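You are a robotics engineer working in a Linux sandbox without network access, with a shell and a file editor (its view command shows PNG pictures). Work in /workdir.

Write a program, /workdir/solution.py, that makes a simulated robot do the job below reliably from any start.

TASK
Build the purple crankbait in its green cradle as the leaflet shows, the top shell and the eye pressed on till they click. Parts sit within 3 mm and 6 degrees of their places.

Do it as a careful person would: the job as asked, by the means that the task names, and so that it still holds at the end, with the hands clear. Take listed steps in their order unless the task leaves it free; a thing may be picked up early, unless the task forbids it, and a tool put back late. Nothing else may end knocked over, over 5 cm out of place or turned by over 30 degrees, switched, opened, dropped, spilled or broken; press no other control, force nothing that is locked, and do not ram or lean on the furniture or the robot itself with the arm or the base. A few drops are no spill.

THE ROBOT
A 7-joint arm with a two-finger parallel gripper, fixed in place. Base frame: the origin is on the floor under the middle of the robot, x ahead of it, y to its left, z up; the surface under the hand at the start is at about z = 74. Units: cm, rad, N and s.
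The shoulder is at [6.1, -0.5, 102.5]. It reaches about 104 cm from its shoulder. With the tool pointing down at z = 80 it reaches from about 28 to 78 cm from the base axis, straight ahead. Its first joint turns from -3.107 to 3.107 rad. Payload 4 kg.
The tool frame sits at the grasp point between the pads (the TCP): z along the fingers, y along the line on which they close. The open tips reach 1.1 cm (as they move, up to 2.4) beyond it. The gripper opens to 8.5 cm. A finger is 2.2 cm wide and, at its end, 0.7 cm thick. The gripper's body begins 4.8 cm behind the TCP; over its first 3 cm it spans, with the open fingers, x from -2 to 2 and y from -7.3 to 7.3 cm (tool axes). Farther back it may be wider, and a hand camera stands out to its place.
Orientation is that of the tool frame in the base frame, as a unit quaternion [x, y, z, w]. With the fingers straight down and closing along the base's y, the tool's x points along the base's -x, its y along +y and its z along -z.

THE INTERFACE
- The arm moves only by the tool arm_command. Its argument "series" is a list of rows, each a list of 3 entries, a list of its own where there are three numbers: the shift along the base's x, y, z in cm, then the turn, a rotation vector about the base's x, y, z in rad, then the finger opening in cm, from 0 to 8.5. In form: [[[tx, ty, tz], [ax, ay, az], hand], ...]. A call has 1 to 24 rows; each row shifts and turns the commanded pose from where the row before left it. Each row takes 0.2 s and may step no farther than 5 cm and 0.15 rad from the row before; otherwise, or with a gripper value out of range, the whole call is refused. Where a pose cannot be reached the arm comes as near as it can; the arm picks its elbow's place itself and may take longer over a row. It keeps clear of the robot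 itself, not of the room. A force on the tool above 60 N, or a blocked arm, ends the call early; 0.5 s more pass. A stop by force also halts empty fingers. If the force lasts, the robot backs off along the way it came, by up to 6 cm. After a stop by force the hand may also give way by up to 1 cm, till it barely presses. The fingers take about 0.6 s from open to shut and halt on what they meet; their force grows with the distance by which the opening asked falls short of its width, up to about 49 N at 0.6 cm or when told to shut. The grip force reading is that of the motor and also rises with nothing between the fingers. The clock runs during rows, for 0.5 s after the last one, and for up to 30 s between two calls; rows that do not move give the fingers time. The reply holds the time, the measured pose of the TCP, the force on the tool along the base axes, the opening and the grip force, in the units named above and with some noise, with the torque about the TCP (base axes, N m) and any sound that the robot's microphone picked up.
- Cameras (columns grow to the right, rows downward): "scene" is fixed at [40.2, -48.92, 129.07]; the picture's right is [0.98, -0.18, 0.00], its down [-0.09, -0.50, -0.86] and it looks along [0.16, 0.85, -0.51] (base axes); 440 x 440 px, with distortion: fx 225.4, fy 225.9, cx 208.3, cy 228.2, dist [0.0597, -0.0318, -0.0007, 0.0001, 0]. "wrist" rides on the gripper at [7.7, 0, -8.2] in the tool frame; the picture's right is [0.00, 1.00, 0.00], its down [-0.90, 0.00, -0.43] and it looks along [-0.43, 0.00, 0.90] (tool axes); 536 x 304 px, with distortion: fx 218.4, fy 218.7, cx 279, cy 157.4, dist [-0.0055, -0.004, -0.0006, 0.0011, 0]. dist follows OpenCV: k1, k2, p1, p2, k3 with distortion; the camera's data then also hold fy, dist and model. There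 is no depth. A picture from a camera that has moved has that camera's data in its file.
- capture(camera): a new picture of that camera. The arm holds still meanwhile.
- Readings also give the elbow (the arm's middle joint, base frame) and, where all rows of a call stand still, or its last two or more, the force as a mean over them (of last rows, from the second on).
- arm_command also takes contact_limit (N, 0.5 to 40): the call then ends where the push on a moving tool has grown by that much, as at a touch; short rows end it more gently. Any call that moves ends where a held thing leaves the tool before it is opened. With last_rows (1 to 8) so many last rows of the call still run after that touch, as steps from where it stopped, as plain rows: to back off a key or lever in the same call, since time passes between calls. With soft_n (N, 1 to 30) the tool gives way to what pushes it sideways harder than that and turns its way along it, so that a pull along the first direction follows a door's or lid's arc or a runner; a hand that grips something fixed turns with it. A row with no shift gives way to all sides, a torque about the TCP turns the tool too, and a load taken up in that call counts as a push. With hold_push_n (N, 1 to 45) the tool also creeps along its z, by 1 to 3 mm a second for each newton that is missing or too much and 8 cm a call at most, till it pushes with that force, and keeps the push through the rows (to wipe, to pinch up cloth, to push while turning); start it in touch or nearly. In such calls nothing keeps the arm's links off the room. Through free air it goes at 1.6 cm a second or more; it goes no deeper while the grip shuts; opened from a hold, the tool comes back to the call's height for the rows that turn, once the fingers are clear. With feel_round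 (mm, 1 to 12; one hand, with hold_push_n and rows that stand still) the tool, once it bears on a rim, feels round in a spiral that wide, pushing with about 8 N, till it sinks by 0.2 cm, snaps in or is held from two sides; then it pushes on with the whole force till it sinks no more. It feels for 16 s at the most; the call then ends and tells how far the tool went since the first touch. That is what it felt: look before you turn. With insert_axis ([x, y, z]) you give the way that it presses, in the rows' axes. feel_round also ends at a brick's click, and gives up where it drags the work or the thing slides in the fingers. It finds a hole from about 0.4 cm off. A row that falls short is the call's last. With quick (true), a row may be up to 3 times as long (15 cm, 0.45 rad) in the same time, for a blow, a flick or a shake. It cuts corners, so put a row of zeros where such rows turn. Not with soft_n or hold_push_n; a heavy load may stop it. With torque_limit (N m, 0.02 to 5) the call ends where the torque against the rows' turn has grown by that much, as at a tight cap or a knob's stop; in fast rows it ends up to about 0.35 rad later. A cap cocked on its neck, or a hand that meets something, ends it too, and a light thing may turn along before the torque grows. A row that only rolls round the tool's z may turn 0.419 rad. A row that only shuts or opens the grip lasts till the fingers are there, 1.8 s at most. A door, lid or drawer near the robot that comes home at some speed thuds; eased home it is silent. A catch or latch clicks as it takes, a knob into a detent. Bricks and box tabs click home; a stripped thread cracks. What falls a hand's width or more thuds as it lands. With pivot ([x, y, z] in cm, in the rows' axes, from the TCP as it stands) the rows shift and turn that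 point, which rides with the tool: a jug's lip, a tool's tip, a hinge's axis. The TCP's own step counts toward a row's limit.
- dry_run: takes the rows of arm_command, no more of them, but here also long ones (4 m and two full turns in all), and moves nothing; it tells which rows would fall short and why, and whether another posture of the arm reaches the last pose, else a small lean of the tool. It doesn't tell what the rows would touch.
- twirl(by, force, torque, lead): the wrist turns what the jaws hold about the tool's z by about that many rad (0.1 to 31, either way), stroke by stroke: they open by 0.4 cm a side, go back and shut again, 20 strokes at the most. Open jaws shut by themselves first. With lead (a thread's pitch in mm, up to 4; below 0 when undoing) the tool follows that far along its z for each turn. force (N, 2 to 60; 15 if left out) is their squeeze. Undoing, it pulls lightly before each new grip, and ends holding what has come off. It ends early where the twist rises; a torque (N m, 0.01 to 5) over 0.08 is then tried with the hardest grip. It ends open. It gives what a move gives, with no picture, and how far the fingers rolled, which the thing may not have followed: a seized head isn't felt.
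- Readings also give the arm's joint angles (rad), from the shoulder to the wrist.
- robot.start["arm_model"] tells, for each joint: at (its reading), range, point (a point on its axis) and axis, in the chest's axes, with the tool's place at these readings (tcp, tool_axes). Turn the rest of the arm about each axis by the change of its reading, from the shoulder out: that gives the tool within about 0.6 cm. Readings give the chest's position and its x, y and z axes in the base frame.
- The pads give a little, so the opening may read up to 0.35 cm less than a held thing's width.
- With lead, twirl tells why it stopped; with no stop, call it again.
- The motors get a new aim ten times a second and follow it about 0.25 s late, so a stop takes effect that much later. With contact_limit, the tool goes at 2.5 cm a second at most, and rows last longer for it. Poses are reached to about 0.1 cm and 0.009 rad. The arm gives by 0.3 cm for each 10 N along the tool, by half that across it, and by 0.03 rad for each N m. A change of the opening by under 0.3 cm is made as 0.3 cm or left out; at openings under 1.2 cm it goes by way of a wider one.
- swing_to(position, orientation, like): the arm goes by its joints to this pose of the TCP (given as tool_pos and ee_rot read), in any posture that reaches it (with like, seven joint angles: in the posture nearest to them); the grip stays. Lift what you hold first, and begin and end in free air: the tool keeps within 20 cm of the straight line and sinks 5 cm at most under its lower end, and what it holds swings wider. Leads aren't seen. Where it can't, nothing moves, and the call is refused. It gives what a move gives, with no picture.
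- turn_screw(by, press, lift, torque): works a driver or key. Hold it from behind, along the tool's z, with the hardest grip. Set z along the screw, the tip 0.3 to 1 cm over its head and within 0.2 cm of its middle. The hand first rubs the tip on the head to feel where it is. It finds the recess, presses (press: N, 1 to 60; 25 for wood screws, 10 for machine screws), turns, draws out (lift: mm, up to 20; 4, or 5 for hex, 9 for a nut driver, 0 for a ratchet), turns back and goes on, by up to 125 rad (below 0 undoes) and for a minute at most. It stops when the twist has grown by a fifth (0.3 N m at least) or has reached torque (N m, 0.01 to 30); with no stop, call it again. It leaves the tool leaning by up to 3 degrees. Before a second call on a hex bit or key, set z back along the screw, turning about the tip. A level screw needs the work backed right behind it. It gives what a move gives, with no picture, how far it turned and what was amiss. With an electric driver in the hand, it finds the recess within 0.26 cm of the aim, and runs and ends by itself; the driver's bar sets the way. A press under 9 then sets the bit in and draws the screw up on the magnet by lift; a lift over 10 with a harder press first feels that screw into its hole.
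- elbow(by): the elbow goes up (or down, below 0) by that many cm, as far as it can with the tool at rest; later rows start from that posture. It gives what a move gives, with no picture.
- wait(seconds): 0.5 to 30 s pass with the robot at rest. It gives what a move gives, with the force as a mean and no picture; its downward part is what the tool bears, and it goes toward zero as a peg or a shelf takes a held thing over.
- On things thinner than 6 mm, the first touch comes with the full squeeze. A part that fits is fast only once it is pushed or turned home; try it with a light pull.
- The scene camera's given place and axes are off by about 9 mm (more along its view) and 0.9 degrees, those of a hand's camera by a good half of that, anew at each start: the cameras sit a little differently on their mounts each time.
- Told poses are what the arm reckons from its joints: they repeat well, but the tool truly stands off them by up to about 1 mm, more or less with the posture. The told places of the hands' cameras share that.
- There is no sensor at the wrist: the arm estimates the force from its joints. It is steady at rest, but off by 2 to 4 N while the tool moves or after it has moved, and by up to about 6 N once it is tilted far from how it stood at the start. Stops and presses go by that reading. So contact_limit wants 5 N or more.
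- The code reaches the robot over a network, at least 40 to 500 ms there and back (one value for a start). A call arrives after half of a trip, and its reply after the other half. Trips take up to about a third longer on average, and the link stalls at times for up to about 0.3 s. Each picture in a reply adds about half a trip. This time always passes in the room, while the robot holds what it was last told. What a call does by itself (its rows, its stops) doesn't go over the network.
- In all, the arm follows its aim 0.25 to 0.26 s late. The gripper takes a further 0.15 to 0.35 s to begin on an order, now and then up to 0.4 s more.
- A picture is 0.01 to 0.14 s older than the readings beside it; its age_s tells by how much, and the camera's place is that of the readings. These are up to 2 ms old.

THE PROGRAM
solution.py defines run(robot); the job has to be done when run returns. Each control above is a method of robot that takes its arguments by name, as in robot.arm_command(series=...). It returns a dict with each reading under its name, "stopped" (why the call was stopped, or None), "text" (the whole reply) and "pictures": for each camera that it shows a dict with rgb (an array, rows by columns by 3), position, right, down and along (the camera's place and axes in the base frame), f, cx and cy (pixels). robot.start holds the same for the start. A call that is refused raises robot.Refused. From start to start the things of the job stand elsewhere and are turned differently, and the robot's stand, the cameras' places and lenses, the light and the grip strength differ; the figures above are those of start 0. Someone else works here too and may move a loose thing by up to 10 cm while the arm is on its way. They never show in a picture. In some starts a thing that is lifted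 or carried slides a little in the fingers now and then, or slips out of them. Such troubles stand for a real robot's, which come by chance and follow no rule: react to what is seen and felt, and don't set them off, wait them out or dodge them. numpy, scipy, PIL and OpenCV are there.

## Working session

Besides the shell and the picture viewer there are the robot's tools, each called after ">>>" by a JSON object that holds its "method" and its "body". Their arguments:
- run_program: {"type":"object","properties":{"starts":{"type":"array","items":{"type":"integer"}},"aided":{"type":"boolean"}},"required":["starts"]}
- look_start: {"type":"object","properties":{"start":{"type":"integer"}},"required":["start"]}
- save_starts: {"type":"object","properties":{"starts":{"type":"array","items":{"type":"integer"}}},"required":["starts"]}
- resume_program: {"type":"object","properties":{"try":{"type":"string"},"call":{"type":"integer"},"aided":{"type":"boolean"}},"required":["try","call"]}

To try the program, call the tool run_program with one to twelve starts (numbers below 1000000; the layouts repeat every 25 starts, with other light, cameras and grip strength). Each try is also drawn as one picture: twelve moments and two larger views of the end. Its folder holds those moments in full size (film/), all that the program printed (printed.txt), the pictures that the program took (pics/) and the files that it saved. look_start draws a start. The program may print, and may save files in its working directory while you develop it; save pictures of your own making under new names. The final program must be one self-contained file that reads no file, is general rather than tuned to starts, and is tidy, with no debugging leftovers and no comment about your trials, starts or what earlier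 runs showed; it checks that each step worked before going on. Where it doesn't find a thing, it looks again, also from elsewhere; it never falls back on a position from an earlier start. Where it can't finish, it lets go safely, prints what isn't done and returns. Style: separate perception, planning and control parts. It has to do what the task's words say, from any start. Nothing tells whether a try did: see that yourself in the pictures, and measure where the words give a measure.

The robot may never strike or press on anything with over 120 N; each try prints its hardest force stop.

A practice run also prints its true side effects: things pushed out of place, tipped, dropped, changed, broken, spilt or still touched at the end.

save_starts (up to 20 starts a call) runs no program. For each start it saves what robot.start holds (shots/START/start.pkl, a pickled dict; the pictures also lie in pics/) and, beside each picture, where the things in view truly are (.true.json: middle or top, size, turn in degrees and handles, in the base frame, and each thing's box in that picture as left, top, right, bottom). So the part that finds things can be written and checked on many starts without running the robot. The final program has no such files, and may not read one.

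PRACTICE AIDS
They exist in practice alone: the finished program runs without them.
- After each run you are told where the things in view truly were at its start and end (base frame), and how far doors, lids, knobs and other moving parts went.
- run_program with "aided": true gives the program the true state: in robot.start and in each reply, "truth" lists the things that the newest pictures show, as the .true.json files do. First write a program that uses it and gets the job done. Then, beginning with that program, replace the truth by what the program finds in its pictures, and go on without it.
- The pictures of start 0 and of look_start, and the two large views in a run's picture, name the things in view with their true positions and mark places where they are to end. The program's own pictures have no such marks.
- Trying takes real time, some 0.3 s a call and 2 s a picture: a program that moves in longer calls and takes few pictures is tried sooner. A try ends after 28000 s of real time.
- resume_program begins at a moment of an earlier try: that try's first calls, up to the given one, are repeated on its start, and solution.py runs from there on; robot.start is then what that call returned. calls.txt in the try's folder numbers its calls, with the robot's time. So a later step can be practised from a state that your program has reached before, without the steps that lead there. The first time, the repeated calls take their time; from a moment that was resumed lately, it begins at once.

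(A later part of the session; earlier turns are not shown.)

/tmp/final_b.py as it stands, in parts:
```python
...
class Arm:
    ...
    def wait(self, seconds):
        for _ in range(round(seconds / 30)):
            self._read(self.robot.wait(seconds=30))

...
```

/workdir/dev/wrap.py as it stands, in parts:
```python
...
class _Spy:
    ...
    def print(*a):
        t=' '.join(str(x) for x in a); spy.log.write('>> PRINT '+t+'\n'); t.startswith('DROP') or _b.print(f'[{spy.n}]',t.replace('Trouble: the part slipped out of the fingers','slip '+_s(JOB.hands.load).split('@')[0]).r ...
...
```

```bash
cd /workdir && cat src/20_shapes.py
```

```text
# ======================================================================================
# Shapes of the things, each in its own frame
# ======================================================================================

class Outline:
    """The rim of a level face or mark; in its channel the inside is bright or dark."""

    def __init__(self, corners, z, channel, bright=True, spacing=0.25, closed=True):
        self.channel = channel
        corners = at_height(corners, z)
        self.points, self.tangents = along_edges(corners, spacing, closed)
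        self.to_dark = np.cross(self.tangents, Z) * (1 if bright else -1)

    def seen_from(self, eye):
        return self.points, self.tangents, self.to_dark


class Silhouette:
    """The contour of a convex body, which depends on where it is seen from."""

    def __init__(self, cloud, channel, bright=True, spacing=0.25):
        self.cloud, self.channel, self.spacing = cloud, channel, spacing
        self.sign = 1 if bright else -1

    def seen_from(self, eye):
        middle = self.cloud.mean(0)
        rays = unit(self.cloud - eye)
        ahead = unit(rays.mean(0))
        side = unit(np.cross(ahead, np.eye(3)[np.argmin(abs(ahead))]))
        flat = np.c_[rays @ side, rays @ np.cross(ahead, side)] / (rays @ ahead)[:, None]
        hull = cv2.convexHull(flat.astype(np.float32), returnPoints=False).ravel()
        points, tangents = along_edges(self.cloud[hull], self.spacing)
        outward = unit(np.cross(tangents, points - eye))
        outward *= np.sign(np.sum(outward * (points - middle), axis=1))[:, None]
        return points, tangents, outward * self.sign


class Crease:
    """A straight edge with a dark side."""

    def __init__(self, start, end, to_dark, channel, spacing=0.12):
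        self.channel = channel
        self.points, self.tangents = along_edges(np.array([start, end], float), spacing, False)
        self.to_dark = np.tile(to_dark, (len(self.points), 1))

    def seen_from(self, eye):
        return self.points, self.tangents, self.to_dark


def along_edges(corners, spacing, closed=True):
    """Evenly spaced points on a chain of corners, with the chain's direction there."""
    chain = np.vstack([corners, corners[:1]]) if closed else corners
    sides = np.diff(chain, axis=0)
    ends = np.r_[0, np.cumsum(np.linalg.norm(sides, axis=1))]
    count = max(2, int(round(ends[-1] / spacing)))
    places = (np.arange(count) + 0.5) * ends[-1] / count
    side = np.searchsorted(ends, places) - 1
    tangents = unit(sides[side])
    return chain[side] + tangents * (places - ends[side])[:, None], tangents


TABLE = 74.0
BOARD_TOP = 1.2

# The shells: x runs from nose to tail, the belly is at -y, z = 0 is the parting face.
SHELL_DEPTH = 1.4
half_width = PchipInterpolator(
    [-8.5, -8.45, -8.3, -8, -7.5, -7, -6, -5, -4, -3, -2, -1, 0, 1, 2, 3, 4, 5, 6, 7, 7.5, 8, 8.3, 8.45, 8.5],
    [0.3, 0.55, 0.84, 1.17, 1.52, 1.76, 2.11, 2.32, 2.45, 2.54, 2.57, 2.53, 2.47, 2.38, 2.25, 2.07, 1.87,
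     1.66, 1.43, 1.19, 1.07, 0.89, 0.68, 0.48, 0.3])


def shell_outline(length=1.0, width=1.0):
    xs = 8.5 * np.sin(np.linspace(-np.pi / 2, np.pi / 2, 41))
    ys = half_width(xs)
    return np.r_[np.c_[xs, -ys], np.c_[xs, ys][::-1]] * [length, width]


SHELL_DOME = np.vstack([at_height(shell_outline(length, width), z) for z, length, width in
                        [(0, 1, 1), (0.5, 0.994, 0.955), (0.9, 0.981, 0.9), (1.2, 0.95, 0.8), (1.4, 0.91, 0.58)]])
BALLAST_POCKETS = [(-3.5, -1.31), (1.31, -1.155)]
BALL_POCKETS = [(-3.4, 1.1), (-1.4, 1.2), (0.6, 1.1)]
SWIVEL_POCKETS = [(-7.31, 0.2, np.pi), (-1.09, -1.36, -np.pi / 2), (7.22, 0.0, 0.0)]
LIP_SLOT = Pose.level(-5.55, -0.55, 0, -135 * DEG)
EYE_HOLE = (-6.21, 0.21)
PINS = [(-5.3, 0.9), (4.2, 0)]
OPEN_SHELL_SOLIDS = [SHELL_DOME * [1, 1, -1]] + [at_height(circle(x, y, 0.25), 0.5) for x, y in PINS]

OPEN_SHELL_EDGES = (
    [Outline(shell_outline(), 0, "pale", spacing=0.35)]
    + [Outline(rectangle(x, y, 2.2, 1.29, 0.12), 0, "pale", False) for x, y in BALLAST_POCKETS]
    + [Outline(rectangle(x, y, 1.4, 1.4, 0.52), 0, "pale", False) for x, y in BALL_POCKETS]
    + [Outline(Pose.level(x, y, 0, a)(at_height(rectangle(0, 0, 1.37, 1.07, 0.12), 0))[:, :2],
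               0, "pale", False, closed=False) for x, y, a in SWIVEL_POCKETS]
    + [Outline(LIP_SLOT(at_height(rectangle(0.85, 0, 1.7, 0.4), 0))[:, :2], 0, "pale", False, 0.15, False)])

STRIPES = [[(-2.96 + 1.765 * k, 1.05 - 0.11 * k), (-2.76 + 1.765 * k, -0.955 + 0.115 * k),
            (-2.10 + 1.765 * k, 1.02 - 0.11 * k)] for k in range(5)]
TOP_SHELL_EDGES = ([Silhouette(SHELL_DOME, "purple", spacing=0.3)]
                   + [Outline(stripe, SHELL_DEPTH, "purple", False, 0.2) for stripe in STRIPES]
                   + [Outline(circle(*EYE_HOLE, 0.29), SHELL_DEPTH, "purple", False, 0.07)])

# The cradle and the fittings board: z = 0 is the table.
CRADLE_PLATE = rectangle(0, 0, 25, 13)
CRADLE_LABEL = rectangle(2.0, -5.2, 10.0, 1.3)
CRADLE_BLOCK = [(9.5, 3.4), (-9.5, 3.4), (-9.5, -0.15), (-4.0, -3.4), (9.5, -3.4)]
CRADLE_HOLLOW = [(-5.8, -2.28), (-2.5, -2.68), (1.6, -2.43), (5.5, -1.62), (8.58, -0.85), (8.58, 0.85),
                 (5.5, 1.62), (1.6, 2.43), (-2.5, 2.68), (-5.8, 2.28), (-7.6, 1.6), (-8.55, 0.78), (-8.55, -0.6)]
CRADLE_TOP = 2.4
CRADLE_SOLIDS = [at_height(CRADLE_PLATE, BOARD_TOP), at_height(CRADLE_BLOCK, CRADLE_TOP)]
SHELL_IN_CRADLE = Pose((0, 0, 3.2))
CRADLE_EDGES = [
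    Outline([(-5.8, -2.33)] + CRADLE_BLOCK[3:] + CRADLE_BLOCK[:3], CRADLE_TOP, "light", True, 0.35, False),
    Outline(CRADLE_LABEL, BOARD_TOP, "light", spacing=0.3)]
HOLLOW_EDGES = [Outline(CRADLE_HOLLOW, CRADLE_TOP, "light", False, 0.3, False)]

BOARD_PLATE = rectangle(0, 0, 20, 22)
BOARD_LABEL = rectangle(0, -10.18, 9.0, 1.4)
BOARD_EDGES = [Silhouette(box((-10, 10), (-11, 11), (0, BOARD_TOP)), "yellow", spacing=0.6),
               Outline(BOARD_LABEL, BOARD_TOP, "pale", spacing=0.3)]
BALLAST_HOMES = [(x, 5, 2.65) for x in (-6, -1)]
BALL_HOMES = [(x, -7.2, 2.5) for x in (-6, -1, 4)]
SWIVEL_HOMES = [(x, -2.6, 2.55) for x in (-6, -1, 4)]
LIP_HOMES, EYE_HOMES = [(5.5, 6.9, 3.2)], [(8, -5, 2.4)]
BOARD_SOLIDS = [at_height(BOARD_PLATE, BOARD_TOP)] + [
    at_height(rectangle(x, y, *size), top) for homes, size, top in
    [(BALLAST_HOMES, (0.6, 1.8), 2.1), (BALL_HOMES, (0.8, 0.8), 1.95), (SWIVEL_HOMES, (0.5, 1.1), 2.1),
     (LIP_HOMES, (1.2, 2.6), 2.1), (EYE_HOMES, (0.75, 2.0), 2.4)] for x, y, _ in homes]

# The fittings, upright as they sit in the lure; the origin is where they are gripped.
BALLAST_BODY = revolved([(-1, 0.55), (1, 0.55)], X)
BALL_BODY = revolved([0.6 * direction(a)[:2] for a in np.linspace(0.1, np.pi - 0.1, 10)], Z)
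SWIVEL_BARREL = revolved([(-0.62, 0.45), (0.45, 0.45), (0.62, 0.35)], X)
SWIVEL_SHANK = revolved([(0.7, 0.12), (1.5, 0.12)], X)
SWIVEL_RING = at_height(circle(2.0, 0, 0.48), 0)
LIP_TAB = box((-3.9, -1.8), (-0.15, 0.15), (-0.8, 0.8))
LIP_BLADE = np.vstack([box((x,), (-0.15, 0.15), (-z, z)) for x, z in [(-1.8, 1.3), (-1.35, 2), (1.5, 2), (2.5, 0.8)]])
EYE_HEAD = revolved([(0, 0.65), (0.25, 0.65), (0.5, 0.35)], Z)
EYE_PUPIL = at_height(circle(0, 0, 0.32), 0.5)
EYE_PEG = revolved([(-0.6, 0.2), (0, 0.2)], Z)

# The hand, in the tool frame.
FINGER_HALF_WIDTH = 1.1
FINGER_PROFILE = [(0, 0.75), (0.55, 1.2), (1.8, 1.6)]  # how thick a finger is, how far behind its tip
WIDE_OPEN = 8.5
HAND_BODY = np.vstack([box((-1.5, 0, 1.5), np.linspace(-5, 5, 11), (-1.5,)),
                       box((-2, 0, 2), np.linspace(-7.3, 7.3, 15), (-3.2, -4.8)),
                       box((6, 7.2, 8.4, 9.7, 11), np.linspace(-4.5, 4.5, 10), (-7.3,)),
                       at_height(circle(0, 0, 5.2), -8.2)])


def tip_reach(gap):
    """How far the fingertips stand out beyond the tool's origin at an opening."""
    return np.interp(gap, [1.2, 2, 3, 4, 5, 6, 7, 8.5], [2.4, 2.38, 2.32, 2.22, 2.07, 1.87, 1.61, 1.06])


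def fingertip_sweep(width, opening):
    """Points over which the fingertips pass as they shut from an opening on a width."""
    finger = np.vstack([box(np.linspace(-FINGER_HALF_WIDTH, FINGER_HALF_WIDTH, 9),
                            np.linspace(width / 2 + 0.05, opening / 2 + thickness, 7), (tip_reach(width) - behind,))
                        for behind, thickness in FINGER_PROFILE])
    return np.vstack([finger, finger * [1, -1, 1]])


def finger_edges(gap):
    """The edges of the two pads that the hand camera sees against the table."""
    tip, edges = tip_reach(gap), []
    for side in (-1, 1):
        y = side * gap / 2
        edges += [Crease((-0.8, y, tip), (0.8, y, tip), -Z, "light"),
                  Crease((-FINGER_HALF_WIDTH, y, tip - 0.3), (-FINGER_HALF_WIDTH, y, tip - 3.2), X, "light")]
    return edges


def finger_bodies(gap):
    """Boxes that hold the pads and their links."""
    tip, bodies = tip_reach(gap), []
    for side in (-1, 1):
        inner = side * gap / 2
        bodies += [np.vstack([box((-1.1, 1.1), (inner, inner + side * 0.75), (tip, tip - 3.8)),
                              box((-0.8, 0.8), (inner + side * 1.5,), (tip - 2.0, tip - 3.8))]),
                   box((-1.5, 1.5), (inner + side * 0.3, inner + side * 3.6), (tip - 3.9, tip - 5.5)),
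                   box((-2.0, 2.0), (side * 2.0, side * 7.3), (tip - 5.6, tip - 7.0))]
    return bodies
```

```bash
cd /workdir && cat dev/wrap.py src/60_arm.py; cat dev/state.py dev/tr.sh dev/lg.sh
```

```text
import pickle as _pickle, traceback as _tb, time as _time, builtins as _b
np.set_printoptions(suppress=True, precision=2, linewidth=170)
Pose.tilt=property(lambda s: np.arccos(np.clip(s.R[2,2],-1,1)))
def show(p): return '%s y%.0f p%.0f r%.0f'%(np.round(p.p,2),p.yaw/DEG,np.arcsin(np.clip(p.R[2,0],-1,1))/DEG,np.arctan2(p.R[2,1],p.R[2,2])/DEG)
def _s(x):
    if isinstance(x,Pose): return show(x)
    if isinstance(x,(Thing,Kind)): return x.name
    if isinstance(x,Part): return x.kind.name+('@'+show(x.astray) if x.astray else '')
    if isinstance(x,Grip): return 'Grip(c%.1f d%d %s w%.2f s%.2f hold %s)'%(x.cost,x.doubts,show(x.tool),x.width,x.span,show(x.hold.inverse()))
    if isinstance(x,Sighting): return 'S(%.2f %s)'%(x.score,show(x.pose))
    if isinstance(x,Fit): return 'Fit(%.2f %d %s)'%(x.share,x.count,show(x.pose))
    if isinstance(x,(float,np.floating)): return '%.2f'%x
    if isinstance(x,(bool,np.bool_,int)) or x is None or isinstance(x,np.ndarray) and x.size<7: return str(x)
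    if isinstance(x,list) and x and isinstance(x[0],(Sighting,Fit)): return ' '.join(_s(y) for y in x[:3])
    return '.'
STACK=[]
def _trace(cls,*names,enter=False):
    for name in names:
        def mk(f,name):
            def g(self,*a,**k):
                head='  '*len(STACK)+name+'('+', '.join(_s(x) for x in a)+')'
                if enter: SPY.log.write('>> '+head+'\n')
                STACK.append(name+' '+next((_s(x).split('@')[0] for x in a if isinstance(x,(Thing,Kind,Part))),'')); t=_time.process_time()
                try: r=f(self,*a,**k)
                finally: STACK.pop()
                if not enter or r is not None: SPY.log.write('>> %s = %s [%.1fs]\n'%(head,_s(r),_time.process_time()-t))
                return r
            return g
        setattr(cls,name,mk(getattr(cls,name),name))
_trace(Job,'survey','seat_open_shell','seat_fitting','found_in_seat','fittings_sit_well','lay_top_shell','press_top_shell','press_eye',enter=True)
_trace(Job,'sits_in'); _trace(Hands,'set_aside','turn_part',enter=True); _trace(Hands,'_grasp_shell','take_part','bring','_touch_down','feel')
_trace(Eyes,'find','find_part','find_shell_board',enter=True); _trace(Eyes,'_sightings','_bears_fittings','shows_seated','track','held_shell'); _trace(Planner,'seating_grip','turning_grip','moving_grip','bare_spot'); _trace(Arm,'press')
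def _quiet(cls,name,parents):
    f=getattr(cls,name)
    def g(self,*a,**k):
        r=f(self,*a,**k)
        if STACK and STACK[-1].split()[0] in parents: SPY.log.write('>> %s%s %s %s d%s\n'%('  '*len(STACK),name,self.name,_s(r),a[1].step_to(r.pose)))
        return r
    setattr(cls,name,g)
_quiet(Thing,'fit',('track','held_shell','find')); _trace(Thing,'candidates'); _quiet(Kind,'refine',('shows_seated','take_part','fittings_sit_well','_bears_fittings'))
class _Spy:
    def __init__(s, robot):
        s._r=robot; s.start=robot.start; s.Refused=robot.Refused; s.caps=[]; s.last=robot.start; s.n=0; s.log=open('log.txt','w'); s.truth=robot.start.get('truth')
    def __getattr__(s, name):
        f=getattr(s._r,name)
        def g(**kw):
            try: r=f(**kw)
            except s._r.Refused as e:
                s.log.write(f'   REFUSED {name} {e}\n'); raise
            s.n+=1
            if name=='capture':
                p=dict(r['pictures'][kw['camera']]); p['rgb']=cv2.imencode('.png',np.asarray(p['rgb']))[1]
                s.truth=r.get('truth')
                s.caps.append(dict(n=s.n,cam=kw['camera'],pic=p,truth=r.get('truth'),read={k:v for k,v in s.last.items() if k not in('pictures','truth','text')}))
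                note(tag='/'.join(x.strip() for x in STACK),mount=JOB.eyes.mount,white=JOB.eyes.white,**{k.name:v for k,v in JOB.site.at.items()})
                s.log.write(f'{s.n} capture #{len(s.caps)-1}\n')
            elif 'tool_pos' in r:
                s.last=r
                known=('time_s','tool_pos','ee_rot','contact_force','moment','finger_gap','gripper_force','joint','elbow','chest')
                extra=[l for l in r['text'].split('\n') if not l.startswith(known)]
                o={k:v for k,v in kw.items() if k not in('series','like','position','orientation')}
                if 'series' in kw: o['d']=np.round(np.sum([x[0] for x in kw['series']],0),2).tolist(); o['g']=round(kw['series'][-1][2],2)
                s.log.write(f"{s.n} {name[:5]} t{r['time_s']} {o} p{r['tool_pos']} F{r['contact_force']} gap {r['finger_gap']}/{r['gripper_force']} q3 {r['joint angles'][2]} q7 {r['joint angles'][6]} {' | '.join(x[:130] for x in extra)}\n")
            s.log.flush()
            return r
        return g
_run=run; _init=Job.__init__
def _new(self,robot):
    global JOB
    JOB=self; _init(self,robot)
Job.__init__=_new
def run(robot):
    global print, SPY
    SPY=spy=_Spy(robot)
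    def print(*a):
        t=' '.join(str(x) for x in a); spy.log.write('>> PRINT '+t+'\n'); t.startswith('DROP') or _b.print(f'[{spy.n}]',t.replace('Trouble: the part slipped out of the fingers','slip '+_s(JOB.hands.load).split('@')[0]).replace('Trouble: ',''),end='; ')
    try: _run(spy)
    except Exception: _b.print(_tb.format_exc()[-900:]); spy.log.write('>> CRASH '+_tb.format_exc())
    finally: _pickle.dump(spy.caps,open('caps.pkl','wb')); spy.log.close()
def note(**kw): SPY.caps[-1].update({k:(('pose',v.p,v.R) if isinstance(v,Pose) else v) for k,v in kw.items()})
# ======================================================================================
# Control
# ======================================================================================

class Arm:
    """Moves the tool, keeping track of the commanded pose from which rows count."""

    ROWS_PER_CALL = 24
    SAFE_Z = TABLE + 13
    CARRY_Z = TABLE + 9.5

    def __init__(self, robot):
        self.robot = robot
        self.kinematics = Kinematics(robot.start)
        self.opening = WIDE_OPEN
        self.held_width = None
        self.clicks = 0
        self._read(robot.start)
        self.aim = self.pose

    def _read(self, reply):
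        self.pose = Pose(reply["tool_pos"], Rotation.from_quat(reply["ee_rot"]).as_matrix())
        self.force = np.array(reply["contact_force"], float)
        self.gap = reply["finger_gap"]
        self.joints = np.array(reply["joint angles"], float)
        self.stopped = reply["stopped"]
        self.clicks += any(line.startswith("heard") and ("snap" in line or "click" in line)
                           for line in reply["text"].splitlines())

    def _check_grip(self):
        if self.held_width is None:
            return
        if self.gap < self.opening + 0.4 * (self.held_width - self.opening) or "left the tool" in str(self.stopped):
            self.held_width = None
            raise Trouble("the part slipped out of the fingers")

    def follow(self, poses, **options):
        """Runs through poses, one for each row. False if a call ended early."""
        for first in range(0, len(poses), self.ROWS_PER_CALL):
            rows, aim = [], self.aim
            for pose in poses[first:first + self.ROWS_PER_CALL]:
                rows.append([(pose.p - aim.p).tolist(), turn_vector(pose.R @ aim.R.T).tolist(), float(self.opening)])
                aim = pose
            self._read(self.robot.arm_command(series=rows, **options))
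            self.aim = self.pose if self.stopped else aim
            self._check_grip()
            if self.stopped:
                return False
        return True

    def line(self, target, step):
        between = self.aim.step_to(target)
        count = int(max(np.linalg.norm(between[:3]) / step, np.linalg.norm(between[3:]) / 0.14)) + 1
        return [self.aim.nudged(between * (k + 1) / count) for k in range(count)]

    def _through_air(self, poses):
        """Follows poses on which nothing should be met, and checks the arrival."""
        target = poses[-1]
        if not self.follow(poses):
            raise Missed(f"a move was stopped: {self.stopped}")
        if self.pose.distance(target) > 0.4:
            self.rest()
        if self.pose.distance(target) > 0.6 or self.pose.angle(target) > 0.05:
            self.aim = self.pose
            raise Missed("the arm fell short of a pose")
        self.aim = self.aim.nudged(0.25 * self.aim.step_to(self.pose))

    def move(self, target, step=2.5):
        """A straight move through free air."""
        self._through_air(self.line(target, step))

    def rise(self, z):
        """Goes up to a height, nearer to the shoulder if the reach requires it."""
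        if self.pose.p[2] < z - 0.3:
            self.lift(z - self.aim.p[2])

    def lift(self, by, step=2.5):
        self.move(self.kinematics.within_reach(self.aim.shifted(Z * by)), step)

    def go(self, target, opening=WIDE_OPEN):
        """Goes over the things to a pose: low and gently with a part in the fingers, else by the joints."""
        holding = self.held_width is not None
        z = self.CARRY_Z if holding else self.SAFE_Z
        target, above = (self.kinematics.within_reach(target.shifted(Z * up)) for up in (0, max(0, z - target.p[2])))
        self.rise(z)
        if holding:
            self.travel(above, 2.0)
        else:
            self.swing(above)
            self.opening = min(opening, WIDE_OPEN)
        if above.distance(target) > 0.1:
            self.move(target)
        if not holding and abs(self.gap - self.opening) > 0.35:
            self.set_fingers(self.opening)

    def travel(self, target, step=3.5):
        """Goes round the shoulder to a pose, turning the wrist the way that its range allows."""
        start, end = self.kinematics.polar(self.aim), self.kinematics.polar(target)
        start[5] = self.joints[6] + wrap(start[5] - self.joints[6])
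        if abs(end[5]) > 2.95 and end[5] * start[5] < 0:
            end[5] -= np.sign(end[5]) * 2 * np.pi
        end[0] = start[0] + wrap(end[0] - start[0])
        for count in range(2, 200):
            speeds = np.minimum(np.minimum(np.arange(count), np.arange(count)[::-1]) + 1, 3)
            poses = [self.kinematics.within_reach(self.kinematics.from_polar(start + (end - start) * share))
                     for share in np.cumsum(speeds)[:-1] / speeds.sum()] + [target]
            if all(a.distance(b) < step and a.angle(b) < 0.14 for a, b in zip([self.aim] + poses, poses)):
                break
        self._through_air(poses)

    def swing(self, target):
        """Goes to a high pose by the joints, ending with the elbow up; by rows if that is refused."""
        angles = self.kinematics.posture(target)
        if angles is not None:
            try:
                self._read(self.robot.swing_to(position=target.p.tolist(), like=angles.tolist(),
                                               orientation=Rotation.from_matrix(target.R).as_quat().tolist()))
                self.aim = self.pose
            except self.robot.Refused:
                pass
        if self.pose.distance(target) > 0.5 or self.pose.angle(target) > 0.05:
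            self.travel(target)

    def settle(self, target, tolerance=0.035, tries=5):
        """Aims at a nearby pose again until the fingertips stand within a tolerance of it, seen from above."""
        self.move(target, 1.0)
        tips = Z * tip_reach(self.gap)
        for _ in range(tries):
            if np.linalg.norm((self.pose(tips) - target(tips))[:2]) < tolerance:
                return
            self._through_air([target.shifted(0.15 * Z), target])

    def touch(self, target, limit=6.0, step=0.15):
        """Moves slowly toward a pose. True if something was met on the way."""
        return not self.follow(self.line(target, step), contact_limit=limit)

    def rest(self):
        self.follow([self.aim] * 3)

    def wait(self, seconds):
        for _ in range(round(seconds / 30)):
            self._read(self.robot.wait(seconds=30))

    def set_fingers(self, opening):
        self.opening = float(np.clip(opening, 0, WIDE_OPEN))
        self.rest()

    def grip(self, width, slack):
        """Shuts the fingers on a thing of a known width, which may turn out narrower by the slack."""
        self.set_fingers(0.85 * (width - slack) - 0.25)
        if not 0.89 * (width - slack) - 0.09 < self.gap < 1.11 * width + 0.09:
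            raise Missed(f"the fingers shut to {self.gap:.2f} cm on a part {width:.2f} cm wide")
        self.held_width = self.gap

    def release(self, by):
        self.held_width = None
        self.set_fingers(self.gap + by)

    def press(self, most=52.0):
        """Pushes down harder and harder from a touch. True if it clicked."""
        start, clicks, rest = self.aim, self.clicks, self.force[2]
        for _ in range(20):
            if not self.follow([self.aim.shifted(-0.2 * Z)]) or self.clicks > clicks or self.force[2] - rest > most:
                break
        self.follow(self.line(start.shifted(0.5 * Z), 0.8))
        return self.clicks > clicks


# usage: state.py run call  -> python source with the last known state before that call
import sys
exec(open('/workdir/dev/dv.py').read())
caps=[c for c in load(sys.argv[1]) if c['n']<=int(sys.argv[2])]
P=lambda p:'Pose(%s,%s)'%(p.p.tolist(),p.R.tolist())
def last(k,tag=''): 
    return next((c[k] for c in reversed(caps) if k in c and tag in c.get('tag','')),None)
print('S_MOUNT=',P(last('mount'))); print('S_WHITE=np.array(%s)'%last('white').tolist())
print('S_FIT=',P(last('fit')))
if last('H2') is not None: print('S_H=',P(last('H2')))
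#!/bin/bash
# tr.sh run from to [regex] : trace lines between two call numbers
awk -v a=$2 -v b=$3 '/^[0-9]/{n=$1} n>=a && n<=b' /workdir/runs/$1/log.txt | sed -e "s/'contact_limit'/CL/; s/stopped in row \([0-9]*\): the force on the tool changed.*/TOUCH/; s/mean force.*//; s/ q3 .* q7 [-0-9.]*//; s/arm_c t[0-9.]* //; s/'//g; s/  */ /g; s/\[0\.[0-9]s\]//; s/^>> //" | grep -E "${4:-^[a-zA-Z_]|TOUCH}" | cut -c1-${5:-200}
#!/bin/bash
# lg.sh run pattern after [before]
grep -m${5:-1} -A$3 -B${4:-0} -E "$2" /workdir/runs/$1/log.txt | sed -e "s/'contact_limit'/CL/; s/stopped in row \([0-9]*\): the force on the tool changed.*/TOUCH/; s/mean force.*//; s/ q3 .* q7 [-0-9.]*//; s/arm_c t[0-9.]* //; s/'//g" | cut -c1-190
```

```bash
cd /workdir && grep -l -E "^rock|^held |^after " runs/*/printed.txt | head -40; grep -h -E "^rock" runs/*/printed.txt | cut -c1-200 | head -40
```

```text
runs/036_start111/printed.txt
```

```bash
cd /workdir && cat runs/036_start111/printed.txt | cut -c1-220 | head -40; cat > solution.py <<'E'
import numpy as np, json
def run(robot):
    def snap():
        r=robot.capture(camera='wrist'); return r['truth']
    t=snap()
    for x in t: print(json.dumps(x)[:260])
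    for k in range(11):
        out=[]
        for _ in range(6):
            r=robot.wait(seconds=0.5)
            out.append([x.get('tilt') for x in r.get('truth') or [] if 'lead' in x['name'] or 'rattle' in x['name']])
        print(r['time_s'],np.array(out).T.tolist())
        robot.wait(seconds=25)
E
```

```text
[7] 
start [[15, 15, 15, 15, 15, 15], [10, 24, 5, 25, 9, 25]]; [22] 
held 1.3 0.1 F1 [[15, 15, 15, 15, 15, 15, 15, 15, 15, 15], [9, 8, 11, 26, 19, 10, 29, 18, 9, 28]]; [29] 
after [[15, 15, 15, 15, 15, 15], [18, 16, 12, 7, 9, 18]]; [43] 
held 1.3 0.5 F8 [[15, 15, 15, 15, 15, 15, 15, 15, 15, 15], [27, 28, 9, 28, 19, 18, 28, 18, 28, 28]]; [50] 
after [[15, 15, 15, 15, 15, 15], [25, 21, 19, 6, 20, 22]]; [65] 
held 1.3 1.2 F20 [[15, 15, 15, 15, 15, 15, 15, 15, 15, 15], [9, 7, 7, 8, 10, 15, 15, 26, 27, 26]]; [73] 
after [[15, 15, 15, 15, 15, 15], [24, 5, 23, 25, 6, 25]]; [87] 
held -3.5 1.2 F19 [[15, 15, 15, 15, 15, 15, 15, 15, 15, 15], [22, 27, 27, 26, 28, 10, 13, 27, 20, 13]]; [95] 
after [[15, 15, 15, 15, 15, 15], [14, 27, 21, 8, 24, 6]]; [110] 
held 4 1.2 F20 [[15, 15, 15, 15, 15, 15, 15, 15, 15, 15], [20, 24, 26, 20, 6, 7, 22, 25, 14, 16]]; [118] 
after [[15, 15, 15, 15, 15, 15], [22, 23, 27, 13, 9, 21]]; [120] Not done: x.; 
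```

>>> {"method": "resume_program", "body": {"try": "046_start213", "call": 483, "aided": true}}

```text
start 213: the program ran to its end; ended at 1184 s after 78 calls; force stops 0; side effects: none; picture: runs/047_start213/film.png
truly, at the start (base frame, cm): lure cradle middle [38.5, 57.3, 75.2], turned 126.0 degrees; open lure shell middle [8.7, 81.9, 76.6], turned 70.0 degrees; rattle ball middle [48.2, 38.8, 76.5], turned 36.0 degrees; rattle ball middle [51.1, 34.8, 76.5], turned 36.0 degrees; rattle ball middle [54.1, 30.7, 76.5], turned 36.0 degrees; lead ballast middle [58.1, 45.9, 76.7], turned 36.0 degrees; lead ballast middle [61.1, 41.9, 76.7], turned 36.0 degrees; brass swivel middle [52.7, 42.0, 76.5], turned 36.0 degrees; brass swivel middle [55.6, 38.0, 76.5], turned 36.0 degrees; brass swivel middle [58.6, 33.9, 76.5], turned 36.0 degrees; diving lip middle [65.8, 37.3, 77.2], turned 36.0 degrees; top lure shell middle [22.5, 83.5, 76.5], turned -71.0 degrees; crankbait eye middle [58.2, 28.7, 76.3], turned -54.0 degrees
truly, at the end (base frame, cm): lure cradle middle [38.6, 57.3, 75.2], turned 126.0 degrees; open lure shell middle [38.6, 57.5, 76.7], turned 126.0 degrees; brass swivel middle [43.2, 50.8, 77.2], turned -55.0 degrees; brass swivel middle [41.1, 57.9, 77.2], turned 35.0 degrees; brass swivel middle [33.9, 64.2, 77.2], turned 126.0 degrees; diving lip middle [45.5, 52.8, 77.2], turned -10.0 degrees; top lure shell middle [38.6, 57.5, 77.9], turned 126.0 degrees; crankbait eye middle [42.0, 52.3, 78.6], turned 36.0 degrees; fittings board middle [57.5, 38.2, 75.2], turned -54.0 degrees; crankbait leaflet middle [58.3, 78.1, 87.3], turned -45.0 degrees; shell board middle [17.8, 81.9, 75.3], turned -71.0 degrees
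{"name": "lure cradle", "centre": [38.6, 57.3, 75.2], "size": [25.0, 13.0, 2.4], "yaw": 126.0, "tilt": 0, "foot_top_z": [74.0, 76.4]}
{"name": "open lure shell", "centre": [38.6, 57.5, 76.7], "size": [17.0, 5.2, 1.9], "yaw": 126.0, "tilt": 0, "foot_top_z": [75.8, 77.7]}
{"name": "brass swivel", "centre": [43.2, 50.8, 77.2], "size": [3.1, 1.0, 0.9], "yaw": -55.0, "tilt": 15, "foot_top_z": [76.6, 77.7]}
{"name": "brass swivel", "centre": [41.1, 57.9, 77.2], "size": [3.1, 1.0, 0.9], "yaw": 35.0, "tilt": 15, "foot_top_z": [76.6, 77.7]}
{"name": "brass swivel", "centre": [33.9, 64.2, 77.2], "size": [3.1, 1.0, 0.9], "yaw": 126.0, "tilt": 15, "foot_top_z": [76.6, 77.7]}
{"name": "diving lip", "centre": [45.5, 52.8, 77.2], "size": [6.4, 0.3, 4.0], "yaw": -10.0, "tilt": 0, "foot_top_z": [75.2, 79.2]}
{"name": "top lure shell", "centre": [38.6, 57.5, 77.9], "size": [17.0, 5.2, 1.4], "yaw": 126.0, "tilt": 0, "foot_top_z": [77.2, 78.6]}
{"name": "crankbait eye", "centre": [42.0, 52.3, 78.6], "size": [1.3, 1.3, 1.1], "yaw": 36.0, "tilt": 0, "foot_top_z": [78.0, 79.1]}
{"name": "fittings board", "centre": [57.5, 38.2, 75.2], "size": [20.0, 22.0, 2.4], "yaw": -54.0, "tilt": 0, "foot_top_z": [74.0, 76.4]}
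{"name": "crankbait leaflet", "centre": [58.3, 78.1, 87.3], "size": [42.0, 19.3, 26.5], "yaw": -45.0, "tilt": 0, "foot_top_z": [74.0, 100.5]}
{"name": "shell board", "centre": [17.8, 81.9, 75.3], "size": [20.0, 22.0, 2.6], "yaw": -71.0, "tilt": 0, "foot_top_z": [74.0, 76.6]}
828.3 []
861.3 []
894.2 []
927.2 []
960.1 []
993.1 []
1026.0 []
1059.0 []
1091.9 []
1124.9 []
1157.9 []
```

```bash
cd /workdir && cp /tmp/final_b.py solution.py && md5sum solution.py
```

```text
7b4702170aded3d283e20d6aad2a2dac  solution.py
```

```bash
cd /workdir && grep -n capture runs/046_start213/calls.txt | awk '{printf "%d:%s/%s ", NR, $1, $2}' | sed 's/:[0-9]*:/:/g'; echo; ls runs/046_start213/pics/*.png | tail -30 | xargs -n1 basename | tr '\n' ' '; cat dev/mont.py
```

```text
1:2/8.9 2:4/10.6 3:5/11.0 4:7/13.3 5:9/16.7 6:11/20.1 7:13/27.3 8:15/40.5 9:17/47.9 10:19/50.9 11:21/53.7 12:23/55.7 13:25/59.2 14:27/60.8 15:29/64.7 16:31/66.5 17:33/68.8 18:36/76.1 19:41/84.0 20:45/91.5 21:53/104.4 22:58/111.3 23:63/120.5 24:66/122.8 25:81/153.1 26:84/159.6 27:96/178.9 28:98/180.6 29:100/182.6 30:102/184.1 31:104/186.1 32:106/187.8 33:108/191.6 34:110/193.3 35:113/201.7 36:115/206.2 37:117/210.6 38:132/240.5 39:145/263.8 40:155/278.1 41:169/302.3 42:182/319.5 43:197/344.3 44:205/356.3 45:223/384.6 46:233/399.1 47:249/425.9 48:262/442.9 49:275/463.6 50:277/468.0 51:279/472.5 52:283/481.0 53:296/498.7 54:314/528.3 55:316/532.7 56:318/537.1 57:322/546.2 58:330/559.3 59:352/593.0 60:354/597.4 61:356/601.9 62:360/609.5 63:374/634.0 64:383/646.8 65:385/651.2 66:387/655.6 67:390/660.0 68:392/667.2 69:395/674.1 70:400/680.9 71:404/688.7 72:412/703.1 73:417/710.3 74:421/718.1 75:424/720.9 76:429/728.3 77:446/755.4 78:453/767.1 79:462/782.4 80:464/786.8 81:466/791.3 82:478/810.0 83:480/814.4 84:482/818.9 
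358_wrist.png 360_wrist.png 364_wrist.png 373_wrist.png 396_wrist.png 398_wrist.png 400_wrist.png 404_wrist.png 419_wrist.png 428_wrist.png 430_wrist.png 432_wrist.png 436_wrist.png 438_wrist.png 441_wrist.png 446_wrist.png 450_wrist.png 459_wrist.png 464_wrist.png 468_wrist.png 471_wrist.png 476_wrist.png 494_wrist.png 501_wrist.png 511_wrist.png 513_wrist.png 515_wrist.png 528_wrist.png 530_wrist.png 532_wrist.png import sys,cv2,numpy as np
# usage: mont.py out cols scale rot files...
out,cols,sc,rot=sys.argv[1],int(sys.argv[2]),float(sys.argv[3]),int(sys.argv[4])
ims=[cv2.imread(f) for f in sys.argv[5:]]
ims=[cv2.resize(np.rot90(i,rot),None,fx=sc,fy=sc,interpolation=cv2.INTER_CUBIC if sc>1 else cv2.INTER_AREA) for i in ims]
h=max(i.shape[0] for i in ims); w=max(i.shape[1] for i in ims)
W=np.zeros((h*((len(ims)+cols-1)//cols),w*cols,3),np.uint8)
for k,(i,f) in enumerate(zip(ims,sys.argv[5:])):
    i=i.copy(); cv2.putText(i,f.split('/')[-1][:-4],(2,12),0,0.4,(0,255,255),1)
    W[k//cols*h:k//cols*h+i.shape[0],k%cols*w:k%cols*w+i.shape[1]]=i
cv2.imwrite(out,W)
```

```bash
cd /workdir && cat > solution.py <<'E'
import numpy as np, json
def run(robot):
    t=robot.capture(camera='wrist')['truth']
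    for x in t:
        if 'lead' in x['name'] or 'rattle' in x['name']: print(json.dumps(x)[:260])
    for k in range(14):
        out=[]
        for _ in range(6):
            r=robot.wait(seconds=0.5)
            out.append([x.get('tilt') for x in r.get('truth') or [] if 'lead' in x['name'] or 'rattle' in x['name']])
        print(r['time_s'],[(min(a),max(a)) for a in np.array(out).T.tolist()])
        robot.wait(seconds=30); robot.wait(seconds=25)
E
```

```text
(no output)
```

>>> {"method": "resume_program", "body": {"try": "046_start213", "call": 390, "aided": true}}

```text
start 213: the program ran to its end; ended at 1552 s after 113 calls; force stops 0; side effects: none; picture: runs/048_start213/film.png
truly, at the start (base frame, cm): lure cradle middle [38.5, 57.3, 75.2], turned 126.0 degrees; open lure shell middle [8.7, 81.9, 76.6], turned 70.0 degrees; rattle ball middle [48.2, 38.8, 76.5], turned 36.0 degrees; rattle ball middle [51.1, 34.8, 76.5], turned 36.0 degrees; rattle ball middle [54.1, 30.7, 76.5], turned 36.0 degrees; lead ballast middle [58.1, 45.9, 76.7], turned 36.0 degrees; lead ballast middle [61.1, 41.9, 76.7], turned 36.0 degrees; brass swivel middle [52.7, 42.0, 76.5], turned 36.0 degrees; brass swivel middle [55.6, 38.0, 76.5], turned 36.0 degrees; brass swivel middle [58.6, 33.9, 76.5], turned 36.0 degrees; diving lip middle [65.8, 37.3, 77.2], turned 36.0 degrees; top lure shell middle [22.5, 83.5, 76.5], turned -71.0 degrees; crankbait eye middle [58.2, 28.7, 76.3], turned -54.0 degrees
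truly, at the end (base frame, cm): lure cradle middle [38.5, 57.3, 75.2], turned 126.0 degrees; open lure shell middle [38.5, 57.4, 76.7], turned 126.0 degrees; rattle ball middle [39.6, 54.0, 77.2], turned 126.0 degrees; rattle ball middle [38.3, 55.6, 77.2], turned 126.0 degrees; rattle ball middle [37.3, 57.3, 77.2], turned 125.0 degrees; lead ballast middle [41.6, 55.3, 77.2], turned 126.0 degrees; lead ballast middle [38.7, 59.2, 77.2], turned 126.0 degrees; brass swivel middle [43.2, 50.7, 77.2], turned -54.0 degrees; brass swivel middle [40.9, 57.8, 77.2], turned 36.0 degrees; brass swivel middle [33.8, 64.1, 77.2], turned 126.0 degrees; diving lip middle [45.5, 52.7, 77.2], turned -9.0 degrees; top lure shell middle [22.5, 83.5, 76.5], turned -71.0 degrees; crankbait leaflet middle [58.3, 78.1, 87.3], turned -45.0 degrees; fittings board middle [57.6, 38.2, 75.2], turned -54.0 degrees; shell board middle [17.8, 81.9, 75.3], turned -71.0 degrees
{"name": "rattle ball", "centre": [39.6, 54.0, 77.2], "size": [1.2, 1.2, 1.2], "yaw": 126.0, "tilt": 4, "foot_top_z": [76.5, 77.9]}
{"name": "rattle ball", "centre": [38.3, 55.6, 77.2], "size": [1.2, 1.2, 1.2], "yaw": 126.0, "tilt": 19, "foot_top_z": [76.4, 78.0]}
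{"name": "rattle ball", "centre": [37.3, 57.3, 77.2], "size": [1.2, 1.2, 1.2], "yaw": 125.0, "tilt": 3, "foot_top_z": [76.6, 77.8]}
{"name": "lead ballast", "centre": [41.6, 55.3, 77.2], "size": [2.0, 1.1, 1.1], "yaw": 126.0, "tilt": 16, "foot_top_z": [76.5, 77.9]}
{"name": "lead ballast", "centre": [38.7, 59.2, 77.2], "size": [2.0, 1.1, 1.1], "yaw": 126.0, "tilt": 14, "foot_top_z": [76.5, 77.9]}
667.7 [(4, 4), (19, 19), (3, 3), (16, 16), (14, 14)]
731.4 [(4, 4), (19, 19), (3, 3), (16, 16), (14, 14)]
795.0 [(4, 4), (19, 19), (3, 3), (16, 16), (14, 14)]
858.7 [(4, 4), (19, 19), (3, 3), (16, 16), (14, 14)]
922.4 [(4, 4), (19, 19), (3, 3), (16, 16), (14, 14)]
986.0 [(4, 4), (19, 19), (3, 3), (16, 16), (14, 14)]
1049.7 [(4, 4), (19, 19), (3, 3), (16, 16), (14, 14)]
1113.4 [(4, 4), (19, 19), (3, 3), (16, 16), (14, 14)]
1177.0 [(4, 4), (19, 19), (3, 3), (16, 16), (14, 14)]
1240.8 [(4, 4), (19, 19), (3, 3), (16, 16), (14, 14)]
1304.5 [(4, 4), (19, 19), (3, 3), (16, 16), (14, 14)]
1368.1 [(4, 4), (19, 19), (3, 3), (16, 16), (14, 14)]
1431.8 [(4, 4), (19, 19), (3, 3), (16, 16), (14, 14)]
1495.4 [(4, 4), (19, 19), (3, 3), (16, 16), (14, 14)]
```

```bash
cd /workdir && cp /tmp/final_b.py solution.py && md5sum solution.py
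```

```text
7b4702170aded3d283e20d6aad2a2dac  solution.py
```

```bash
cd /workdir && cat > dev/pause.sh <<'E'
#!/bin/bash
cat > /workdir/solution.py <<F
def run(robot):
    for _ in range($1): robot.wait(seconds=30)
    print(robot.wait(seconds=${2:-0.5})['time_s'])
F
E
chmod +x dev/pause.sh; dev/pause.sh 1
```

```text
(no output)
```

>>> {"method": "resume_program", "body": {"try": "046_start213", "call": 483}}

```text
start 213: the program ran to its end; ended at 853 s after 2 calls; force stops 0; side effects: none; picture: runs/049_start213/film.png
truly, at the start (base frame, cm): lure cradle middle [38.5, 57.3, 75.2], turned 126.0 degrees; open lure shell middle [8.7, 81.9, 76.6], turned 70.0 degrees; rattle ball middle [48.2, 38.8, 76.5], turned 36.0 degrees; rattle ball middle [51.1, 34.8, 76.5], turned 36.0 degrees; rattle ball middle [54.1, 30.7, 76.5], turned 36.0 degrees; lead ballast middle [58.1, 45.9, 76.7], turned 36.0 degrees; lead ballast middle [61.1, 41.9, 76.7], turned 36.0 degrees; brass swivel middle [52.7, 42.0, 76.5], turned 36.0 degrees; brass swivel middle [55.6, 38.0, 76.5], turned 36.0 degrees; brass swivel middle [58.6, 33.9, 76.5], turned 36.0 degrees; diving lip middle [65.8, 37.3, 77.2], turned 36.0 degrees; top lure shell middle [22.5, 83.5, 76.5], turned -71.0 degrees; crankbait eye middle [58.2, 28.7, 76.3], turned -54.0 degrees
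truly, at the end (base frame, cm): lure cradle middle [38.6, 57.3, 75.2], turned 126.0 degrees; open lure shell middle [38.6, 57.5, 76.7], turned 126.0 degrees; brass swivel middle [43.2, 50.8, 77.2], turned -55.0 degrees; brass swivel middle [41.1, 57.9, 77.2], turned 35.0 degrees; brass swivel middle [33.9, 64.2, 77.2], turned 126.0 degrees; diving lip middle [45.5, 52.8, 77.2], turned -10.0 degrees; top lure shell middle [38.6, 57.5, 77.9], turned 126.0 degrees; crankbait eye middle [42.0, 52.3, 78.6], turned 36.0 degrees; fittings board middle [57.5, 38.2, 75.2], turned -54.0 degrees; crankbait leaflet middle [58.3, 78.1, 87.3], turned -45.0 degrees; shell board middle [17.8, 81.9, 75.3], turned -71.0 degrees
852.7
```

```bash
cd /workdir; dev/pause.sh 7
```

```text
(no output)
```

>>> {"method": "resume_program", "body": {"try": "046_start213", "call": 483}}

```text
start 213: the program ran to its end; ended at 1037 s after 8 calls; force stops 0; side effects: none; picture: runs/050_start213/film.png
truly, at the start (base frame, cm): lure cradle middle [38.5, 57.3, 75.2], turned 126.0 degrees; open lure shell middle [8.7, 81.9, 76.6], turned 70.0 degrees; rattle ball middle [48.2, 38.8, 76.5], turned 36.0 degrees; rattle ball middle [51.1, 34.8, 76.5], turned 36.0 degrees; rattle ball middle [54.1, 30.7, 76.5], turned 36.0 degrees; lead ballast middle [58.1, 45.9, 76.7], turned 36.0 degrees; lead ballast middle [61.1, 41.9, 76.7], turned 36.0 degrees; brass swivel middle [52.7, 42.0, 76.5], turned 36.0 degrees; brass swivel middle [55.6, 38.0, 76.5], turned 36.0 degrees; brass swivel middle [58.6, 33.9, 76.5], turned 36.0 degrees; diving lip middle [65.8, 37.3, 77.2], turned 36.0 degrees; top lure shell middle [22.5, 83.5, 76.5], turned -71.0 degrees; crankbait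 eye middle [58.2, 28.7, 76.3], turned -54.0 degrees
truly, at the end (base frame, cm): lure cradle middle [38.6, 57.3, 75.2], turned 126.0 degrees; open lure shell middle [38.6, 57.5, 76.7], turned 126.0 degrees; brass swivel middle [43.2, 50.8, 77.2], turned -55.0 degrees; brass swivel middle [41.1, 57.9, 77.2], turned 35.0 degrees; brass swivel middle [33.9, 64.2, 77.2], turned 126.0 degrees; diving lip middle [45.5, 52.8, 77.2], turned -10.0 degrees; top lure shell middle [38.6, 57.5, 77.9], turned 126.0 degrees; crankbait eye middle [42.0, 52.3, 78.6], turned 36.0 degrees; fittings board middle [57.5, 38.2, 75.2], turned -54.0 degrees; crankbait leaflet middle [58.3, 78.1, 87.3], turned -45.0 degrees; shell board middle [17.8, 81.9, 75.3], turned -71.0 degrees
1036.9
```

```bash
cd /workdir; dev/pause.sh 14
```

```text
(no output)
```

>>> {"method": "resume_program", "body": {"try": "046_start213", "call": 483}}

```text
start 213: the program ran to its end; ended at 1252 s after 15 calls; force stops 0; side effects: crankbait does not stay where it was left; picture: runs/051_start213/film.png
truly, at the start (base frame, cm): lure cradle middle [38.5, 57.3, 75.2], turned 126.0 degrees; open lure shell middle [8.7, 81.9, 76.6], turned 70.0 degrees; rattle ball middle [48.2, 38.8, 76.5], turned 36.0 degrees; rattle ball middle [51.1, 34.8, 76.5], turned 36.0 degrees; rattle ball middle [54.1, 30.7, 76.5], turned 36.0 degrees; lead ballast middle [58.1, 45.9, 76.7], turned 36.0 degrees; lead ballast middle [61.1, 41.9, 76.7], turned 36.0 degrees; brass swivel middle [52.7, 42.0, 76.5], turned 36.0 degrees; brass swivel middle [55.6, 38.0, 76.5], turned 36.0 degrees; brass swivel middle [58.6, 33.9, 76.5], turned 36.0 degrees; diving lip middle [65.8, 37.3,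 77.2], turned 36.0 degrees; top lure shell middle [22.5, 83.5, 76.5], turned -71.0 degrees; crankbait eye middle [58.2, 28.7, 76.3], turned -54.0 degrees
truly, at the end (base frame, cm): lure cradle middle [38.6, 57.3, 75.2], turned 126.0 degrees; open lure shell middle [38.6, 57.5, 76.7], turned 126.0 degrees; brass swivel middle [43.2, 50.8, 77.2], turned -55.0 degrees; brass swivel middle [41.1, 57.9, 77.2], turned 35.0 degrees; brass swivel middle [33.9, 64.2, 77.2], turned 126.0 degrees; diving lip middle [45.5, 52.8, 77.2], turned -10.0 degrees; top lure shell middle [38.6, 57.5, 77.9], turned 126.0 degrees; crankbait eye middle [42.0, 52.3, 78.6], turned 36.0 degrees; fittings board middle [57.5, 38.2, 75.2], turned -54.0 degrees; crankbait leaflet middle [58.3, 78.1, 87.3], turned -45.0 degrees; shell board middle [17.8, 81.9, 75.3], turned -71.0 degrees
1251.9
```

```bash
cd /workdir && cp /tmp/final_b.py solution.py && md5sum solution.py
```

```text
7b4702170aded3d283e20d6aad2a2dac  solution.py
```

```bash
cd /workdir && head -12 runs/036_start111/log.txt | cut -c1-200; ls runs | grep -E "^03[3-6]" | tr '\n' ' '; for r in runs/03[3-5]_start111; do echo; echo $r; cut -c1-600 $r/printed.txt | head -30; done
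```

```text
1 capture #0
2 wait t674.3 {'seconds': 0.5} p[42.15, -51.51, 95.98] F[-0.6, -1.7, -0.4] gap 8.53/0.0 q3 0.871 q7 -1.691 mean force: [-0.56, -1.6, -0.5]
3 wait t675.5 {'seconds': 0.5} p[42.15, -51.51, 95.98] F[-0.7, -1.7, -0.4] gap 8.53/0.0 q3 0.871 q7 -1.691 mean force: [-0.58, -1.61, -0.5]
4 wait t676.6 {'seconds': 0.5} p[42.15, -51.51, 95.98] F[-0.6, -1.7, -0.4] gap 8.53/0.0 q3 0.871 q7 -1.691 mean force: [-0.58, -1.62, -0.49]
5 wait t677.8 {'seconds': 0.5} p[42.15, -51.51, 95.98] F[-0.7, -1.6, -0.4] gap 8.53/0.1 q3 0.871 q7 -1.691 mean force: [-0.59, -1.6, -0.49]
6 wait t679.0 {'seconds': 0.5} p[42.15, -51.51, 95.98] F[-0.5, -1.7, -0.3] gap 8.53/0.0 q3 0.871 q7 -1.691 mean force: [-0.58, -1.62, -0.46]
7 wait t680.2 {'seconds': 0.5} p[42.15, -51.52, 95.98] F[-0.6, -1.7, -0.5] gap 8.53/0.2 q3 0.871 q7 -1.691 mean force: [-0.59, -1.61, -0.47]
>> PRINT 
start [[15, 15, 15, 15, 15, 15], [10, 24, 5, 25, 9, 25]]
8 swing t693.7 {} p[40.31, -44.37, 87.0] F[-1.2, -0.8, -0.6] gap 8.53/0.1 q3 -0.031 q7 2.73 
9 arm_c t695.2 {'d': [0.05, 0.03, -2.0], 'g': 0.0} p[40.41, -44.27, 84.99] F[-1.0, -0.3, -1.2] gap 0.0/28.8 q3 -0.033 q7 2.724 
10 arm_c t696.1 {'d': [-0.01, -0.02, -1.1], 'g': 0.0} p[40.42, -44.29, 83.91] F[-0.6, -0.7, -0.5] gap 0.0/30.9 q3 -0.035 q7 2.723 
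033_start0 034_start0 035_start100 035_start101 035_start102 035_start103 035_start104 035_start105 035_start106 035_start107 035_start108 035_start109 035_start110 035_start111 036_start111 
runs/035_start111
[423] rock [5, 11, 24, 19, 17, 11, 25, 15, 25, 5, 22]; [423] nball 2; [423] The crankbait is built.; 
```

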